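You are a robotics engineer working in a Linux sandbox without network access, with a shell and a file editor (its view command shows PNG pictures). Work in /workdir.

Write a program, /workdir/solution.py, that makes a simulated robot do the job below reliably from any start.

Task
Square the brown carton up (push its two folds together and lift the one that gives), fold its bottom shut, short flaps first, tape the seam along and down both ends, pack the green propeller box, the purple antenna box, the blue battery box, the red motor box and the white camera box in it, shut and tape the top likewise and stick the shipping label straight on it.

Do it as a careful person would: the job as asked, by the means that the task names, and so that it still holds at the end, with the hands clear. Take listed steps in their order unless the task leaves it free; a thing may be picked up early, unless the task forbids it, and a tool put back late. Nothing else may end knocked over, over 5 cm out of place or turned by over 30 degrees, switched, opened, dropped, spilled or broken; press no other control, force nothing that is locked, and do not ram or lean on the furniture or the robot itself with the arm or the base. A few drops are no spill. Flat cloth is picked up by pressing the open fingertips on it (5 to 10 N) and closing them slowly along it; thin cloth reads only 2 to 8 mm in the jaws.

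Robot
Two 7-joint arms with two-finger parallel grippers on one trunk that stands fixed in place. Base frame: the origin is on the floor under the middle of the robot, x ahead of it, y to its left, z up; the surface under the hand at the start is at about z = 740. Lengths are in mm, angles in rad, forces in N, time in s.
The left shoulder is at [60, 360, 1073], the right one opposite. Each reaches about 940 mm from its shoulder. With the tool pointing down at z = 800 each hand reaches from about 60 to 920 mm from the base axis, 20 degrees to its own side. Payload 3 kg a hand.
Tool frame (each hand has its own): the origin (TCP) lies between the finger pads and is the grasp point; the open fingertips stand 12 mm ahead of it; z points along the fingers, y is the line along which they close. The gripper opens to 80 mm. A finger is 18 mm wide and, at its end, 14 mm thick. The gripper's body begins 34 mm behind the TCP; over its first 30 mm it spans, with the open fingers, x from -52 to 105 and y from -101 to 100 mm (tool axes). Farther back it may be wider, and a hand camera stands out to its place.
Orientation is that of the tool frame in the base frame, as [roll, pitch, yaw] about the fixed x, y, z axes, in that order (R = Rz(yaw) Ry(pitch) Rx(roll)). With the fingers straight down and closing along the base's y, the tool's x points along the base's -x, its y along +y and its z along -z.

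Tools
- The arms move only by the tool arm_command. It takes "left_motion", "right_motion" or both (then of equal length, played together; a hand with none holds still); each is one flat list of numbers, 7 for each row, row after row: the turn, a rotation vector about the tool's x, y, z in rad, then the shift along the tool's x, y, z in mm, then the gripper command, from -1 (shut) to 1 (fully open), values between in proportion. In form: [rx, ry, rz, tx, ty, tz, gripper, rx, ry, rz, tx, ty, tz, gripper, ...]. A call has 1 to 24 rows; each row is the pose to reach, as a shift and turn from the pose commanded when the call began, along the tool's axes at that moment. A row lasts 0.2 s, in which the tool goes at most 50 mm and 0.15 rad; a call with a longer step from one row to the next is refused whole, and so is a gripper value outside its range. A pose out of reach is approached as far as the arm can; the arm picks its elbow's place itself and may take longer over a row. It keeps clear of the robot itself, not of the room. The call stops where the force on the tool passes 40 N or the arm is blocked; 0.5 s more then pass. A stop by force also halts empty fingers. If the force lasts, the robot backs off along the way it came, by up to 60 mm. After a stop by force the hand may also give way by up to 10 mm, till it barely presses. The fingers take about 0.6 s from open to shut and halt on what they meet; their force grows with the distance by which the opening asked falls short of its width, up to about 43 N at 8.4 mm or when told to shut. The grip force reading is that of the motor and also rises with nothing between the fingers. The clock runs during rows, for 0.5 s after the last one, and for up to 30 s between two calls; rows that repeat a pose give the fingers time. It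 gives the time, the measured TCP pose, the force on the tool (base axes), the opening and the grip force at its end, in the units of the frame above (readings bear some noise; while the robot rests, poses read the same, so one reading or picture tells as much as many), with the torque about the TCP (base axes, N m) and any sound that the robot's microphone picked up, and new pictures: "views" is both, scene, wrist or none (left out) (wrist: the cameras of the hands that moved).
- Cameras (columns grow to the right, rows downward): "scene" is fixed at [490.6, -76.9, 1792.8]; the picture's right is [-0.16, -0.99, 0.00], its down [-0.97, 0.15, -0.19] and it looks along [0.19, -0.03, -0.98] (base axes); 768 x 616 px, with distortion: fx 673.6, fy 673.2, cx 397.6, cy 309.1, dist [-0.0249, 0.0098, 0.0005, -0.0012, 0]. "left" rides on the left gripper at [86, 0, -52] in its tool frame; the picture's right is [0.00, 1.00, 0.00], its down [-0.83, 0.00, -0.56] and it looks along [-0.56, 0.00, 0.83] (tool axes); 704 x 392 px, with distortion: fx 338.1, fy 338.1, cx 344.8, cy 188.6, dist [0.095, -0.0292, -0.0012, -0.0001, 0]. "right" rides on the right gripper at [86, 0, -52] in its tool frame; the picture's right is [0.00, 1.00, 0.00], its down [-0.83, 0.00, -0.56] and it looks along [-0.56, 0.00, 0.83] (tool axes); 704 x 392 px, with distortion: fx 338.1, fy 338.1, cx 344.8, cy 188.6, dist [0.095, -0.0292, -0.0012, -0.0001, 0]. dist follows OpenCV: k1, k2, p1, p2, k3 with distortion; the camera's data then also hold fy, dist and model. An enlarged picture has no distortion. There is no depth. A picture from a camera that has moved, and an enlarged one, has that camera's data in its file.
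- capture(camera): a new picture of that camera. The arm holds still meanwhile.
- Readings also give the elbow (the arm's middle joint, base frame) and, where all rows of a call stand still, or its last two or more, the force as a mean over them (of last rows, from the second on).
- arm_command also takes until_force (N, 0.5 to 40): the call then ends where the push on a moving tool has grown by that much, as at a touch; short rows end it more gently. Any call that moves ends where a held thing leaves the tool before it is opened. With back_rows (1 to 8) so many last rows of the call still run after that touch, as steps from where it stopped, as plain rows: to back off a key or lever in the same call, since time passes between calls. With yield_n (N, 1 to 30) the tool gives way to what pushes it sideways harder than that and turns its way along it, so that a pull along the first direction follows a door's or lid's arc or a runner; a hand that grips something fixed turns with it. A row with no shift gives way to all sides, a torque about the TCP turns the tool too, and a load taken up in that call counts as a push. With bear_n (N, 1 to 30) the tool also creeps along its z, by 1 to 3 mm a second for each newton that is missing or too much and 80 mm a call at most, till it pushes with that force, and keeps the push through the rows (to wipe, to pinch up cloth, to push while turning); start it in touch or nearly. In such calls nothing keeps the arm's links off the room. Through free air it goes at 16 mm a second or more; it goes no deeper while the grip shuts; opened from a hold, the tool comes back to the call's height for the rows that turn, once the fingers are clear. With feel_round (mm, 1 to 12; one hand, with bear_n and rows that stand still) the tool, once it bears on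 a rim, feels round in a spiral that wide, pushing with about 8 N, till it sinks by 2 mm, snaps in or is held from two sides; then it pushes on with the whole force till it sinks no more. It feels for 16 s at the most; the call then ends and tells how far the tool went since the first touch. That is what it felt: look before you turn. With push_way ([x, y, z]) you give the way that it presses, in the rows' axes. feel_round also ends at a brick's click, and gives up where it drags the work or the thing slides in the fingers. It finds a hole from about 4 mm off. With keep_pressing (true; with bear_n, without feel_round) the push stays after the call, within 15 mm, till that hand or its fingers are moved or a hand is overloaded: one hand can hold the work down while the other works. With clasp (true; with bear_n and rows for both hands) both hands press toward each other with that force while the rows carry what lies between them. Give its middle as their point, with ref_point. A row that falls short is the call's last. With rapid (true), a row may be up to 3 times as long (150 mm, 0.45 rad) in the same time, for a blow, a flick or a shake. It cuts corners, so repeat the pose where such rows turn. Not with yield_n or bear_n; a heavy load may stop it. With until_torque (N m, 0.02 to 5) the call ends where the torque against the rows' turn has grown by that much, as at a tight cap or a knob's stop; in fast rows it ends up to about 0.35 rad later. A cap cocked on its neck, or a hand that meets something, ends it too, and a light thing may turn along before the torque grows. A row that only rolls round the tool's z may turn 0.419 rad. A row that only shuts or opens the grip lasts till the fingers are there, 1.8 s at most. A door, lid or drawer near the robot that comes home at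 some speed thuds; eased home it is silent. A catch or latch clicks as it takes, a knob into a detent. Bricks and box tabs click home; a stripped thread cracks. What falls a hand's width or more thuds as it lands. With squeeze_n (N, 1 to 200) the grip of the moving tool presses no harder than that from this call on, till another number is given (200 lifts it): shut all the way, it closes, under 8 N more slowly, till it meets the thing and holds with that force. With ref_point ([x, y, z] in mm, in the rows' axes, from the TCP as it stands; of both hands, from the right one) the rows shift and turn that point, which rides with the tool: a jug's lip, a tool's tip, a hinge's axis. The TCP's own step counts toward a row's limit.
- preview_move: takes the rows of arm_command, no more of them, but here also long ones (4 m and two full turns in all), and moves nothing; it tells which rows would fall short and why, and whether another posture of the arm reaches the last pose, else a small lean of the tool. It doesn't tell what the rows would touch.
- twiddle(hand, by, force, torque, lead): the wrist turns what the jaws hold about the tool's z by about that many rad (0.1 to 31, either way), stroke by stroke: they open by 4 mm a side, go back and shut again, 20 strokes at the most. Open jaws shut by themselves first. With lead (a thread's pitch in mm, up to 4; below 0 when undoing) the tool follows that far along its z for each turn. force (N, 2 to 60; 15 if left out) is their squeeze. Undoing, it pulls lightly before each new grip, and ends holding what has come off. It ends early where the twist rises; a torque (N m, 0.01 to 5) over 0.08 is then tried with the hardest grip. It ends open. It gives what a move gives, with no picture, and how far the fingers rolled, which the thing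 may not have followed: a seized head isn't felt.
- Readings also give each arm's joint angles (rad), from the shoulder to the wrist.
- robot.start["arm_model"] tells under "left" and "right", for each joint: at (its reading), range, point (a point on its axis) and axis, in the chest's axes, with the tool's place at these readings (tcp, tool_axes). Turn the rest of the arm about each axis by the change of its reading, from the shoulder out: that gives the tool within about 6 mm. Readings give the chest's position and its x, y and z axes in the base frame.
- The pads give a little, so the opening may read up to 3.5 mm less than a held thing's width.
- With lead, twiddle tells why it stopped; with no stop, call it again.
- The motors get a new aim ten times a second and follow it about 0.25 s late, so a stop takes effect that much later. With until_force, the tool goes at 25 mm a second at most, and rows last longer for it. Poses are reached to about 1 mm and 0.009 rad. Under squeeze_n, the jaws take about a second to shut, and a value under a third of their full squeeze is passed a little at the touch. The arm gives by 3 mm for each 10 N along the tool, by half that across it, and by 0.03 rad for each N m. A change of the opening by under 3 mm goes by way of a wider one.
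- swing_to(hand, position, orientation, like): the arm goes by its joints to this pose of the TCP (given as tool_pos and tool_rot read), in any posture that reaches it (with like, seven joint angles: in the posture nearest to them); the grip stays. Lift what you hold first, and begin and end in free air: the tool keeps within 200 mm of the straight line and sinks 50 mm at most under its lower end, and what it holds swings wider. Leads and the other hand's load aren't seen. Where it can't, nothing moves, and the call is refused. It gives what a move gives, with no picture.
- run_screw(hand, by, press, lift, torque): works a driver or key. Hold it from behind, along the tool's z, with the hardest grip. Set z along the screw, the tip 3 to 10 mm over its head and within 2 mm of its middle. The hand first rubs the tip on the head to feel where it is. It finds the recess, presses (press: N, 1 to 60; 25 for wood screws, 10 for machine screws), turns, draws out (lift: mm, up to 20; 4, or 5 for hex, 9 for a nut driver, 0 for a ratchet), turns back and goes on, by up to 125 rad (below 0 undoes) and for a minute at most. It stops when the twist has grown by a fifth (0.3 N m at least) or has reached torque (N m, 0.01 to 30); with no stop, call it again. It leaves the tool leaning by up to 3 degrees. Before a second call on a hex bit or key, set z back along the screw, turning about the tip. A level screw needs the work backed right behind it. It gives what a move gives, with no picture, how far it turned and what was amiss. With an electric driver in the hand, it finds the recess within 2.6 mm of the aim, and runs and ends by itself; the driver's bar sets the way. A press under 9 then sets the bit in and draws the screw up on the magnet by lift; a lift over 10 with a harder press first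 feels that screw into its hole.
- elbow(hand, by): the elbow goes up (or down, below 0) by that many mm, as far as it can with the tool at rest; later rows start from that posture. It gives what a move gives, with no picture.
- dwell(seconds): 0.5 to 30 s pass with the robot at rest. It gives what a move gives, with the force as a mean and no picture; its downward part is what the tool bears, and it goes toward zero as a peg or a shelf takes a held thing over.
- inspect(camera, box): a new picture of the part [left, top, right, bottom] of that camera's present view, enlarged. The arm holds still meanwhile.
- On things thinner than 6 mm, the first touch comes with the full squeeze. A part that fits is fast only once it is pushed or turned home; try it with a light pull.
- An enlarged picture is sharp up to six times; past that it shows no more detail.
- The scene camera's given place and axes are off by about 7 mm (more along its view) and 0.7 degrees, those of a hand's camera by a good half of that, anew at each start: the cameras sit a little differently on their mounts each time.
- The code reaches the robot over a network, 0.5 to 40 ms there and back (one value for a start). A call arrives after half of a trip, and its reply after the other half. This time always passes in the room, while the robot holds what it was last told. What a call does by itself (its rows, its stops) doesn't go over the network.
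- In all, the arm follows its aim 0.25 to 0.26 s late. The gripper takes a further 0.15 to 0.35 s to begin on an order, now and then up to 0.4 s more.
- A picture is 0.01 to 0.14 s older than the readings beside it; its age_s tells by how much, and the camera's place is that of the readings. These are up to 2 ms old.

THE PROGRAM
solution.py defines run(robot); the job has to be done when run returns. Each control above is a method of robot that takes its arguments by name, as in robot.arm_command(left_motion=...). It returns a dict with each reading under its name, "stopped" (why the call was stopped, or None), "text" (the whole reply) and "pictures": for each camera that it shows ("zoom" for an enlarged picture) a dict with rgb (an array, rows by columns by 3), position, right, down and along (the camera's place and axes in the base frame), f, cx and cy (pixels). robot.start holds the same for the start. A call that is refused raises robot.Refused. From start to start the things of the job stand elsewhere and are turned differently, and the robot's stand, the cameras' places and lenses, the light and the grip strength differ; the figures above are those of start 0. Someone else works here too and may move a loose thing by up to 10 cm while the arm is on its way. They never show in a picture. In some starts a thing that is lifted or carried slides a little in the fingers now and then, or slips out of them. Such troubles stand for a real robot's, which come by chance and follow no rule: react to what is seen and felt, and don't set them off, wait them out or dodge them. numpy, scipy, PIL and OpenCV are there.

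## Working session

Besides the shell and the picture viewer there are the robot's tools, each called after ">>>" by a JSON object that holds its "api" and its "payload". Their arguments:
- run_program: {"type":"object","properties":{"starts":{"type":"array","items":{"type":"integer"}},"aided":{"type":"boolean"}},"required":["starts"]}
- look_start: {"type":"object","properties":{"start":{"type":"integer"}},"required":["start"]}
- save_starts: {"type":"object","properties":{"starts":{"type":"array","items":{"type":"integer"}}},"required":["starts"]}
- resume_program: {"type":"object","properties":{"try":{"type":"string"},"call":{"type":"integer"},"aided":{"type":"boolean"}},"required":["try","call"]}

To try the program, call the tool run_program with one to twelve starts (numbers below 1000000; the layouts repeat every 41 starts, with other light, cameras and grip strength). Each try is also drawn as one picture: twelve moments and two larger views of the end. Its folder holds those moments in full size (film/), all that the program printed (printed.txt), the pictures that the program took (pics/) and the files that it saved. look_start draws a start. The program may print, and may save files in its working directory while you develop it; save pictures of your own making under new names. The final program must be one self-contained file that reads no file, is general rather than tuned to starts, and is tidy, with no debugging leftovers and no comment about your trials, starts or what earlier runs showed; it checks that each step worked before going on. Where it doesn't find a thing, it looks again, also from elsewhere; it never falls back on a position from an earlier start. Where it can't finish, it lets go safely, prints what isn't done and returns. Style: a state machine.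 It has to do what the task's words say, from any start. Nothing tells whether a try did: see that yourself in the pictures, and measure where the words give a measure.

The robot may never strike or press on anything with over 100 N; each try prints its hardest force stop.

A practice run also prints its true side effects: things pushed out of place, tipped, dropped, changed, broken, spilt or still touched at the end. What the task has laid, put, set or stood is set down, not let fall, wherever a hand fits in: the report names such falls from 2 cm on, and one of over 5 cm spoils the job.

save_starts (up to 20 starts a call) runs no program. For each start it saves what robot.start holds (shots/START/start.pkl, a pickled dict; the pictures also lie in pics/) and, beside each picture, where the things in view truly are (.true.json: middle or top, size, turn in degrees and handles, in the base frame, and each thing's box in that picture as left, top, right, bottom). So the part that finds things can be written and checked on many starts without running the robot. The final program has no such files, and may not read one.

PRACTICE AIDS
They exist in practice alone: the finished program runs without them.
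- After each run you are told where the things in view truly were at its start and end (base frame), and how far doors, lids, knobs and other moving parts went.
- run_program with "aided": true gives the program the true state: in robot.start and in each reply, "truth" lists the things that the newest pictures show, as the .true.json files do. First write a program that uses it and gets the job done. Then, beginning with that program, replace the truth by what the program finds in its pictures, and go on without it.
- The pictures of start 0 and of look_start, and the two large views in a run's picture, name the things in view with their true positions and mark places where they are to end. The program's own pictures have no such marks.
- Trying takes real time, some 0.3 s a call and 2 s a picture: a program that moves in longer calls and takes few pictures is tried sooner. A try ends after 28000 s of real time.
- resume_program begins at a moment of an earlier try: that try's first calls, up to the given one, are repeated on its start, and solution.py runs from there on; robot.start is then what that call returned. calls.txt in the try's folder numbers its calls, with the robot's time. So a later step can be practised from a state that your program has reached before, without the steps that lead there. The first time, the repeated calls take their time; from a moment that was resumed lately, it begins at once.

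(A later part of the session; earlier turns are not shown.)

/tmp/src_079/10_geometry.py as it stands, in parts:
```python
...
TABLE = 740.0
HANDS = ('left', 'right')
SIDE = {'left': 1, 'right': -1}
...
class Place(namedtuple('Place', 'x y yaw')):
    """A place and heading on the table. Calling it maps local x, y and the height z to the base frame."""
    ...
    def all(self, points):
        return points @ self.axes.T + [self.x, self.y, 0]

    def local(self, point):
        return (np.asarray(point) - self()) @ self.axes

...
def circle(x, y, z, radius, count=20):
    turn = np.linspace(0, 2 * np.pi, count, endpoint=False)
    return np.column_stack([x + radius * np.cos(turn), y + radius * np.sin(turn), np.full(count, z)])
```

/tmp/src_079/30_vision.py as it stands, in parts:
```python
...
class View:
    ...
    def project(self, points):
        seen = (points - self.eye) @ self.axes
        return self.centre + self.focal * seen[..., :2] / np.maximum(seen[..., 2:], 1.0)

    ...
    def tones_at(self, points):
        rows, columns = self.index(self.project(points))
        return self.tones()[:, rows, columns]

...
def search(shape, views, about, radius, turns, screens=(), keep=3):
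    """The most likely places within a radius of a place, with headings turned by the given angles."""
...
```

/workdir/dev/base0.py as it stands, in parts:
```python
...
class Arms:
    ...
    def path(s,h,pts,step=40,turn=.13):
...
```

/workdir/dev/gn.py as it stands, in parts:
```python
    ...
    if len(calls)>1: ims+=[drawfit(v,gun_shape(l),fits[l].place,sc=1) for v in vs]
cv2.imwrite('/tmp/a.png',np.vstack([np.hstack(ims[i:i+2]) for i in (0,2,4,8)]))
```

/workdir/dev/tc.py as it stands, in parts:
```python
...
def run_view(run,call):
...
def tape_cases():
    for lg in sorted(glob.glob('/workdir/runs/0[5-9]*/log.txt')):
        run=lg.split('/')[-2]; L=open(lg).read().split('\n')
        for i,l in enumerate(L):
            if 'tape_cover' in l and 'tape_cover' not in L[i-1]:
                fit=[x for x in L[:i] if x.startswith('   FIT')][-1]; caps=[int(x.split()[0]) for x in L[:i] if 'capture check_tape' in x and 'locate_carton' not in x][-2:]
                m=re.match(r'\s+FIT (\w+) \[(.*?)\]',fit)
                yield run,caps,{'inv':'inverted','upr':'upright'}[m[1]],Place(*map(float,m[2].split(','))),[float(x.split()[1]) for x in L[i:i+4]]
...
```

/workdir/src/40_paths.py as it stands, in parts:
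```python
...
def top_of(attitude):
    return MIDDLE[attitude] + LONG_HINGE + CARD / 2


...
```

```bash
cd /workdir; cat > dev/nw.py <<'E'
"""forces along the near wall in taping"""
import sys,re,glob,numpy as np
for lg in sorted(sum((glob.glob('/workdir/runs/%s*/log.txt'%a) for a in sys.argv[1:]),[])):
    L=open(lg).read().split('STATE ')
    for i,s in enumerate(L):
        if not s.startswith('tape '): continue
        rows=[l for l in s.split('\n') if re.match(r'\d+ t',l) and '| R [' in l]
        idx=[k for k,l in enumerate(rows) if 'roll' in l]
        if not idx: continue
        last=re.search(r'tape:\d+',rows[idx[-1]])[0]; out=[]; z0=None
        for l in rows[[k for k in idx if last in rows[k]][0]:]:
            p,f,o=re.search(r'\| R (\[.*?\]) F(\[.*?\]) o([\d.]+)',l).groups(); p,f=eval(p),eval(f); z0=z0 or p[2]
            out.append('%d:%.0f,%.0f%s%s'%(p[2]-z0,-(f[0]*.9+f[1]*.44),f[2]+4,'S' if 'snap' in l else '','(%s)'%o if float(o)>22.45 else ''))
        cov=[c for t in L[i+1:i+4] if t.startswith('check_tape') for c in re.findall(r'tape_cover ([\d.]+)',t)]
        print(lg.split('/')[-2],'bot' if z0>980 else 'TOP',' '.join(out),'|',min(cov,default=''))
E
python dev/nw.py 078 071
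```

```text
071_start15 bot 0:-0,0 0:7,4 -18:0,0 -18:1,-0 -18:6,1 -39:5,2 31:5,2S 31:0,0 146:-0,-0 | 0.95
071_start28 bot 0:1,0 1:8,4 -18:0,0 -18:6,1 -39:5,1 31:3,2S(22.7) 30:-0,-0(22.7) 147:1,0 | 0.55
071_start28 TOP 0:2,0 1:7,2 -16:3,1 -16:5,2 -37:6,2S 33:2,1S(22.6) 32:-0,-1(22.7) 149:1,-1 | 0.90
071_start3 bot 0:0,0 0:1,-0 0:7,4 -18:-1,-0 -19:1,-1 -18:4,1 -17:5,2 -40:5,1 31:4,2S 31:0,-0 147:-0,-0 | 0.90
071_start3 TOP 0:1,0 1:6,3 -14:22,17(22.7) -39:1,0(22.9) 33:-0,-1 31:0,-0 148:-0,-0S | 0.36
071_start3 TOP 0:6,2 -18:2,1 -17:8,3 -40:4,1S -39:6,2 32:8,6S 32:-0,-0 149:1,-0 | 0.90
071_start33 bot 0:4,0 0:7,3 -17:5,1 -17:7,3 -38:5,1 -37:7,2 30:2,2S(22.6) 31:-0,-1 147:-1,0 | 0.00
071_start33 bot 0:1,-0 0:7,2 -18:0,0 -18:6,1 -38:5,0 -38:6,2 31:3,2S 30:0,-0 150:-1,4 166:-0,4 166:-0,3 103:0,4(79.9) 98:-0,4(79.9) | 
071_start36 bot 0:-0,-0 0:6,3 0:7,4 -17:1,0 -17:-0,1 -18:1,0 -17:9,3 -38:4,2 -38:5,0 -39:7,2 31:-0,-0S 32:0,-1 147:0,1 | 0.95
071_start36 TOP 0:-1,0 0:6,1 -17:6,2 -38:5,1S 32:4,3S(22.7) 32:0,1(22.7) 149:1,0 | 0.85
071_start7 bot 0:0,0 0:2,1 0:8,4 -13:17,15 -38:1,0 -38:0,0 -38:2,0 -38:7,1 31:3,-1S 31:0,0 147:0,1 | 0.90
071_start7 TOP 0:2,-1 0:6,2 -17:7,1 -38:5,2 31:3,-1S 31:-1,0 147:0,-0 | 0.90
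078_start15 bot 0:1,-1 0:2,-1 0:7,2 -17:5,1 -18:5,0 -18:4,1 -17:8,2 -39:5,1 -39:5,1 -39:9,3 31:2,1S 31:-1,-0 | 1.00
078_start15 TOP 0:-0,-1 0:1,-0 0:8,2 -17:4,2 -17:6,1 -38:4,0 -38:8,3S 32:3,-0S 32:-0,-0 | 0.95
078_start17 bot 0:0,0 0:2,-1 0:6,2 -18:3,0 -17:8,2 -38:4,0 -38:7,1 33:3,1S 32:-1,0 | 1.00
078_start17 TOP 0:-0,0 0:1,1 0:7,2 -14:22,18(22.5) -39:-0,1 -39:-0,-0 -39:0,0 -39:1,-1 -39:3,1S -39:7,1 31:4,2S(22.7) 31:-0,-0 | 0.36
078_start17 TOP 0:0,1 0:1,-0 0:2,1 0:7,3 -14:17,16 -39:-1,-0(22.7) 31:-0,-0 30:4,0S 31:-0,0 | 0.36
078_start2 bot 0:1,-1 0:7,1 -17:1,0 -16:6,2 -38:6,1 32:3,0S 32:0,-0 | 1.00
078_start2 TOP 0:2,-0 0:6,2 -16:6,1 -39:3,1 -38:7,2 33:4,1S 32:0,0 | 1.00
078_start25 bot 0:6,2 -17:6,1 -38:3,0 -38:6,1 32:3,-0S 33:-0,-1 | 1.00
078_start25 TOP 0:9,5 -14:21,20(22.6) -38:0,0 -39:-0,-1 -39:0,-0 -40:4,2S -39:7,1 31:6,3S 31:0,-0 | 0.82
078_start28 bot 0:2,1 0:7,4 -18:-0,0 -18:1,-1 -17:1,-0 -18:7,2 -39:4,1 -38:6,1 31:4,4S(23.0) 30:-0,-0(23.0) | 1.00
078_start28 TOP 0:-1,-1 0:6,3 -18:3,1 -39:5,2 31:3,3S 30:-0,0 | 0.90
078_start33 bot 0:3,1 0:8,3 -17:3,0 -17:7,1 -38:3,1 -38:5,1 32:3,2S(22.6) 32:1,0 | 1.00
078_start33 TOP 0:2,0 0:5,1 -18:6,1 -39:4,1S -39:5,1 -39:6,1 32:2,2S(22.5) 32:0,0 | 0.95
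078_start7 bot 0:3,1 0:8,2 -18:4,0 -18:7,2 -39:5,1 31:7,4S 30:-0,-1 | 1.00
078_start7 TOP 0:-0,0 0:0,0 0:5,3 -13:21,19(22.5) -39:0,0 -39:0,-1 -38:0,-0 -39:2,-0 -39:6,1S 31:4,-0S 31:-1,0 | 0.95
```

```bash
cd /workdir; export OMP_NUM_THREADS=1; cat dev/tc.py | head -24; grep -E "capture" runs/078_start17/log.txt | awk '$1>224 && $1<400 {print $1,$NF,substr($4,1,12)}' | tr '\n' ';'
```

```text
import re,os
exec(open('/workdir/dev/lib.py').read())
from PIL import Image
def run_view(run,call):
    d='/workdir/runs/'+run; rec=[json.loads(l) for l in open(d+'/truth.jsonl')]; calls=[r[0] for r in rec]
    files=sorted((f for f in glob.glob(d+'/pics/*.png') if not os.path.basename(f).startswith('000')),key=lambda f:int(os.path.basename(f).split('_')[0]))
    files=files[len(files)-len(calls):]; k=calls.index(call); f=files[k]
    pic=json.load(open(f[:-4]+'.json')); pic['rgb']=np.array(Image.open(f).convert('RGB'))
    if 'fx' in pic and 'f' not in pic: pic['f']=pic['fx']
    v=View(pic); h=rec[k][1]; st=rec[k][3]
    R=v.axes@CT.T; o=v.eye-R@[86.42,-.08,-51.85]; v.tool=(o,R,st['open'][h])
    v.remount(np.array(st['mounts'][h][0]),np.array(st['mounts'][h][1])); v.wood=np.array(st['wood'].get(h,[0,0,0]))
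    v.cover([b.carried(o,R) for b in finger_blocks(st['open'][h])]); return v,rec[k]
def tape_cases():
    for lg in sorted(glob.glob('/workdir/runs/0[5-9]*/log.txt')):
        run=lg.split('/')[-2]; L=open(lg).read().split('\n')
        for i,l in enumerate(L):
            if 'tape_cover' in l and 'tape_cover' not in L[i-1]:
                fit=[x for x in L[:i] if x.startswith('   FIT')][-1]; caps=[int(x.split()[0]) for x in L[:i] if 'capture check_tape' in x and 'locate_carton' not in x][-2:]
                m=re.match(r'\s+FIT (\w+) \[(.*?)\]',fit)
                yield run,caps,{'inv':'inverted','upr':'upright'}[m[1]],Place(*map(float,m[2].split(','))),[float(x.split()[1]) for x in L[i:i+4]]
if __name__=='__main__':
    for run,caps,att,place,cov in tape_cases():
        out=[]
225 left check_tape:2;226 right check_tape:2;240 left assess:1950>;241 right assess:1950>;252 left spread:2170>;253 right spread:2170>;256 left pack:2177>pi;257 right pack:2177>pi;260 left pack:2193>re;268 left pack:2202>lo;269 right pack:2202>lo;276 left pack:2177>pi;277 right pack:2177>pi;280 left pack:2193>re;288 left pack:2202>lo;289 right pack:2202>lo;296 left pack:2177>pi;297 right pack:2177>pi;301 left pack:2193>re;309 left pack:2202>lo;310 right pack:2202>lo;317 left pack:2177>pi;318 right pack:2177>pi;322 left pack:2193>re;330 left pack:2202>lo;331 right pack:2202>lo;338 left pack:2177>pi;339 right pack:2177>pi;342 left pack:2193>re;351 left pack:2202>lo;352 right pack:2202>lo;360 left pack:2177>pi;361 right pack:2177>pi;370 left fold_shorts:;371 right fold_shorts:;391 left fold_longs:2;
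```

```bash
cd /workdir; export OMP_NUM_THREADS=1; cat > dev/ew.py <<'E'
"""rectified end walls and tops from the check_tape pictures"""
import sys; sys.path.insert(0,'/workdir/dev')
from tc import *
tiles=[]
for run,caps,att,place,cov in tape_cases():
    if not any(run.startswith(a) for a in sys.argv[1:]): continue
    top=top_of(att); ims=[]
    for h,c in zip(HANDS,caps):
        v,_=run_view(run,c); s=SIDE[h]
        ys=np.arange(-40,40,.7); ds=np.arange(-25,106,.7)
        P=np.array([[(s*(108.6+min(d,0)),y,top-max(d,0)) for y in ys] for d in ds]); uv=v.project(place.all(P)).astype(np.float32)
        im=cv2.remap(v.rgb,uv[...,0],uv[...,1],cv2.INTER_CUBIC)[...,::-1].copy()
        for d in (0,25,50,75): cv2.line(im,(0,int((d+25)/.7)),(8,int((d+25)/.7)),(255,255,255),1)
        ims.append(im)
    im=np.hstack(ims); cv2.putText(im,run[4:].replace('start','')+' '+att[:3],(12,12),0,.45,(255,255,255),1); tiles.append(np.pad(im,((2,2),(3,3),(0,0))))
while len(tiles)%6: tiles.append(tiles[0]*0)
cv2.imwrite('/tmp/a.png',np.vstack([np.hstack(tiles[i:i+6]) for i in range(0,len(tiles),6)]))
E
python dev/ew.py 078 071_start3 071_start7
```

```text
(no output)
```

View /tmp/a.png

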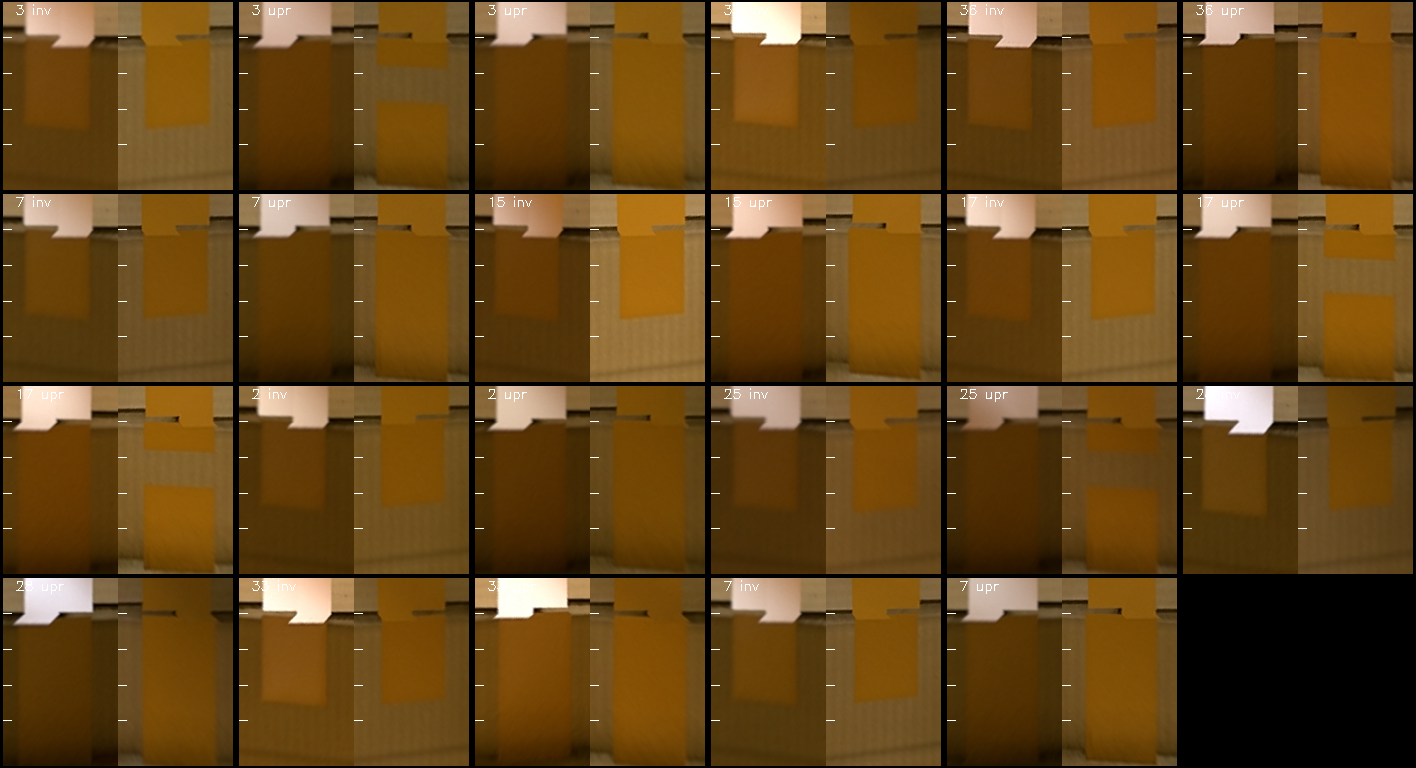

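```bash
cd /workdir; export OMP_NUM_THREADS=1; grep -E "capture take_gun" runs/078_start17/log.txt | cut -c1-60; grep -E "gun True" runs/078_start17/log.txt | cut -c1-120; cat > /tmp/n.py <<'E'
import sys; sys.path.insert(0,'/workdir/dev')
from tc import *
import re
ims=[]
for run in ('078_start17','078_start2'):
    L=open('/workdir/runs/%s/log.txt'%run).read().split('\n')
    i=[k for k,l in enumerate(L) if 'capture take_gun' in l][0]; c=int(L[i].split()[0])
    p=Place(*eval(re.search(r'gun True (\[.*?\])',[l for l in L[i:] if 'gun True' in l][0])[1]))
    v,_=run_view(run,c); print(p.local(v.eye))
    xs=np.arange(40,180,.2); ys=np.arange(50,-80,-.2)
    P=np.array(np.meshgrid(xs,ys)+(np.full((len(ys),len(xs)),TABLE+29+25),)).transpose(1,2,0)
    uv=v.project(p.all(P)).astype(np.float32); im=cv2.remap(v.rgb,uv[...,0],uv[...,1],cv2.INTER_CUBIC)[...,::-1].copy()
    cv2.circle(im,(int(102*5),int(101*5)),60,(0,255,255),1); ims.append(im)
cv2.imwrite('/tmp/a.png',np.hstack(ims))
E
python /tmp/n.py; ls runs/*/pics/*zoom* 2>/dev/null | head -20; ls dev
```

```text
177 t309 capture take_gun:2047>reach_for:1734>find:1723>look
402 t738 capture take_gun:2047>reach_for:1734>find:1723>look
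478 t883 capture take_gun:2047>reach_for:1734>find:1723>look
   REC gun True [800.0, -512.1, 8.7] 0 err [999.0] cpu 3.7 true []
     rec gun True [802.5, -513.9, 8.5] 0 err [-0.5, 1.1, 0.5] cpu 0.3 true ([803.0, -515.0, 769.0], 8.0, 0)
     rec gun True [803.6, -513.7, 9.3] 0 err [0.6, 1.3, 1.3] cpu 0.3 true ([803.0, -515.0, 769.0], 8.0, 0)
     rec gun True [806.1, -513.7, 10.4] 0 err [3.1, 1.3, 2.4] cpu 0.2 true ([803.0, -515.0, 769.0], 8.0, 0)
[-151.01  -73.07  909.88]
[-148.32  -71.11  912.11]
runs/005_start0/pics/003_zoom.json
runs/005_start0/pics/003_zoom.png
runs/005_start0/pics/004_zoom.json
runs/005_start0/pics/004_zoom.png
runs/005_start0/pics/005_zoom.json
runs/005_start0/pics/005_zoom.png
runs/006_start0/pics/003_zoom.json
runs/006_start0/pics/003_zoom.png
runs/006_start0/pics/006_zoom.json
runs/006_start0/pics/006_zoom.png
runs/006_start0/pics/016_zoom.json
runs/006_start0/pics/016_zoom.png
runs/006_start0/pics/020_zoom.json
runs/006_start0/pics/020_zoom.png
runs/006_start0/pics/024_zoom.json
runs/006_start0/pics/024_zoom.png
runs/006_start0/pics/027_zoom.json
runs/006_start0/pics/027_zoom.png
runs/007_start21/pics/003_zoom.json
runs/007_start21/pics/003_zoom.png
E.pkl
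base0.py
build.py
cal
cam.py
cl.sh
cleared.pkl
data.py
e1.py
e10.py
e11.py
e12.py
e13.py
e14.py
e15.py
e16.py
e17.py
e18.py
e19.py
e2.py
e20.py
e21.py
e22.py
e23.py
e24.py
e25.py
e26.py
e27.py
e3.py
e4.py
e5.py
e6.py
e7.py
e8.py
e9.py
ed.py
elb.py
ew.py
geo1.py
geo2.py
gm.py
gn.py
jl.py
k1.py
k10.py
k11.py
k2.py
k3.py
k4.py
k5.py
k6.py
k7.py
k8.py
k9.py
kin.py
lay.pkl
lg.sh
lib.py
m0.png
m1.png
m2.png
m3.png
m4.png
mk.py
mock.py
mockset.py
mont.py
mv.py
mv2.py
near.py
nw.py
o1.txt
o2.txt
p1.py
p2.py
p3.py
p4.py
p5.py
pic.py
pl.py
pr.sh
q.sh
rv.py
s.sh
sp.py
sp2.py
spots.pkl
t1.py
t2.py
t3.py
t4.py
t5.py
tab.py
tc.py
tp.py
tr.sh
v.png
v2.png
wrap.py
x1.py
x2.py
x3.py
x4.py
x5.py
```

View /tmp/a.png

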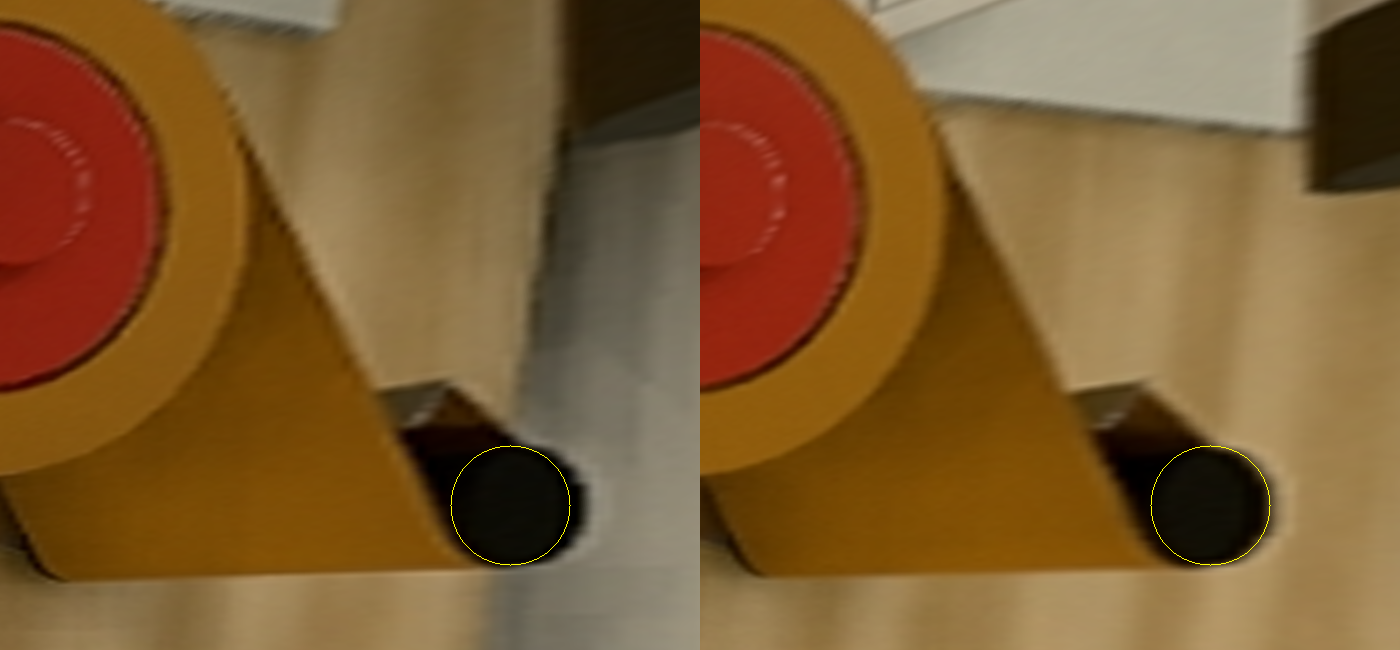

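```bash
cd /workdir; export OMP_NUM_THREADS=1; cat > dev/tc2.py <<'E'
import sys; sys.path.insert(0,'/workdir/dev')
from tc import *
rows=[]
for run,caps,att,place,cov in tape_cases():
    if run<'069': continue
    top=top_of(att); out=[]
    for h,c in zip(HANDS,caps):
        v,_=run_view(run,c); s=SIDE[h]
        for pts in ([[(x*s+d,0,top) for d in (-4,-2,0,2,4)] for x in (10,30,50,70,90)],[[(108.6*s,0,top-z-d) for d in (-4,-2,0,2,4)] for z in (13,30,50)]):
            pts=np.array(pts,float)
            mid,a,b=(np.mean([v.tones_at(place.all(pts+y*Y)) for y in ys],axis=(0,-1)) for ys in ((-12,-8,8,12),(-44,-40,-36),(36,40,44)))
            d=mid-(a+b)/2
            out.append(' '.join('%3d'%(100*x) for x in np.linalg.norm(d[:2],axis=0)))
    print(run[:3]+run[9:].ljust(3),att[:3],' | '.join(out))
E
python dev/tc2.py
```

```text
06915  inv  67  61  40  11  18 |  62  69  77 | 110 110 109 112 114 | 136 121 113
06920  inv  58  53  39  17  10 |  57  56  58 | 107 107 100 107 110 | 121 109 107
06920  upr  59  54  37  14  14 |  72  75  78 | 112 109 105 108 113 | 129 118 120
06928  inv  17   8  17  31  38 |  10  25  29 | 120 110  99 115 122 | 145 132 120
06933  inv  24  13   9  22  36 |   6   8  10 | 135 128 114 129 128 | 144 131 118
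06933  inv  19   8  14  28  38 |   9  14   6 | 128 128 111 123 126 | 157 135 125
06936  inv  54  57  47  26   8 |  26  32  57 | 122 120 115 124 132 | 155 139 125
06939  inv  48  38  21   8  21 |  27  38  64 | 105 102  99 105 106 | 129 121 108
0697   inv  38  20   8  22  29 |  41  45  48 | 116 112 110 120 122 | 138 135 130
07115  inv  65  54  30   7  23 |  52  60  75 | 110 108 109 113 114 | 148 136 125
07128  inv  13   9  21  34  40 |   5  17  16 | 126 112 109 117 122 | 146 144 132
07128  upr   8  14  28  38  42 |  32  37  56 | 122 111 102 112 116 | 141 133 125
0713   inv  53  45  27   8  20 |  31  22  43 | 115 114 105 114 119 | 156 138 123
0713   upr  39  20   8  23  30 |  66  72  83 | 116 118 111 111 118 | 157   0 124
0713   upr  31  15  11  26  33 |  64  72  79 | 113 108 104 109 115 | 145 137 126
07133  inv  28  16   7  19  36 |   6   7   6 | 141 127 114 131 130 | 148 133 121
07136  inv  45  31  12  15  27 |  28  22  41 | 116 115 111 120 124 | 159 143 132
07136  upr  36  19   9  24  32 |  61  66  78 | 116 110 110 116 120 | 142 138 129
0717   inv  56  44  25   7  20 |  50  63  64 | 117 118 113 121 123 | 138 128 125
0717   upr  43  27   7  20  29 |  76  73  89 | 114 108 109 114 120 | 148 137 126
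07217  inv  55  38  12  19  34 |  40  55  63 | 107 108 108 113 115 | 153 136 115
07335  inv  49  37  17  11  28 |  22  36  54 | 128 121 118 131 122 | 157 149  77
07815  inv  68  68  54  26   9 |  45  69  80 | 107 109 110 115 117 | 140 128 123
07815  upr  58  42  14  17  32 |  83  86  94 | 115 113 115 115 117 | 148 138 135
07817  inv  54  37  11  19  34 |  35  39  61 | 116 113 111 121 121 | 134 123 118
07817  upr  43  21  11  30  40 |  76  78  80 | 110 115 111 114 117 | 153   1 131
07817  upr  28   9  21  37  42 |  78  83  84 | 112 113 111 112 116 | 152   1 129
0782   inv  46  25   8  26  39 |  17  19  43 | 134 129 127 135 137 | 155 144 132
0782   upr  43  20  12  32  42 |  51  40  47 | 142 134 126 132 136 | 144 140 126
07825  inv  23   8  17  28  33 |  27  32  38 | 118 114 113 122 129 | 145 133 123
07825  upr  17  26  31  32  28 |  58  62  68 | 117 114 111 113 124 | 143   1 106
07828  inv   8  15  27  37  40 |   5  13  16 | 121 114 107 114 121 | 151 139 132
07828  upr   8  19  31  39  42 |  41  46  62 | 113 104  94 105 116 | 141 134 129
07833  inv  31  21   8  16  29 |   9   6   7 | 138 128 114 124 133 | 152 136 121
07833  upr  20   9  14  30  41 |  41  46  58 | 129 118 113 118 123 | 146 141 139
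0787   inv  54  42  23   8  21 |  41  59  64 | 115 112 109 120 125 | 137 130 127
0787   upr  34  16  11  26  31 |  67  67  79 | 112 114 113 111 118 | 151 138 128
07913  inv  41  31  17   8  19 |  50  46  53 |  96  98  94 103 105 | 127 112 105
0792   inv  43  20  12  31  41 |   6  16  36 | 133 129 124 132 134 | 155 148 141
07925  inv  30  13  11  26  32 |  31  29  40 | 116 113 109 119 123 | 151 144 131
0793   inv  51  41  23   8  22 |  32  21  43 | 117 114 107 116 121 | 155 137 127
07935  inv  46  33  13  15  30 |  26  29  48 | 129 118 121 128 135 | 164 144 128
07938  inv  14   7  13  23  28 |  10   9  10 |  96  87  81  88  93 | 121 106  95
0794   inv  43  29  11  15  27 |  19  24  52 | 115 115 108 117 121 | 151 143 131
07940  inv  43  29  13  11  18 |  38  50  62 | 102 101  98 104 106 | 126 129 118
```

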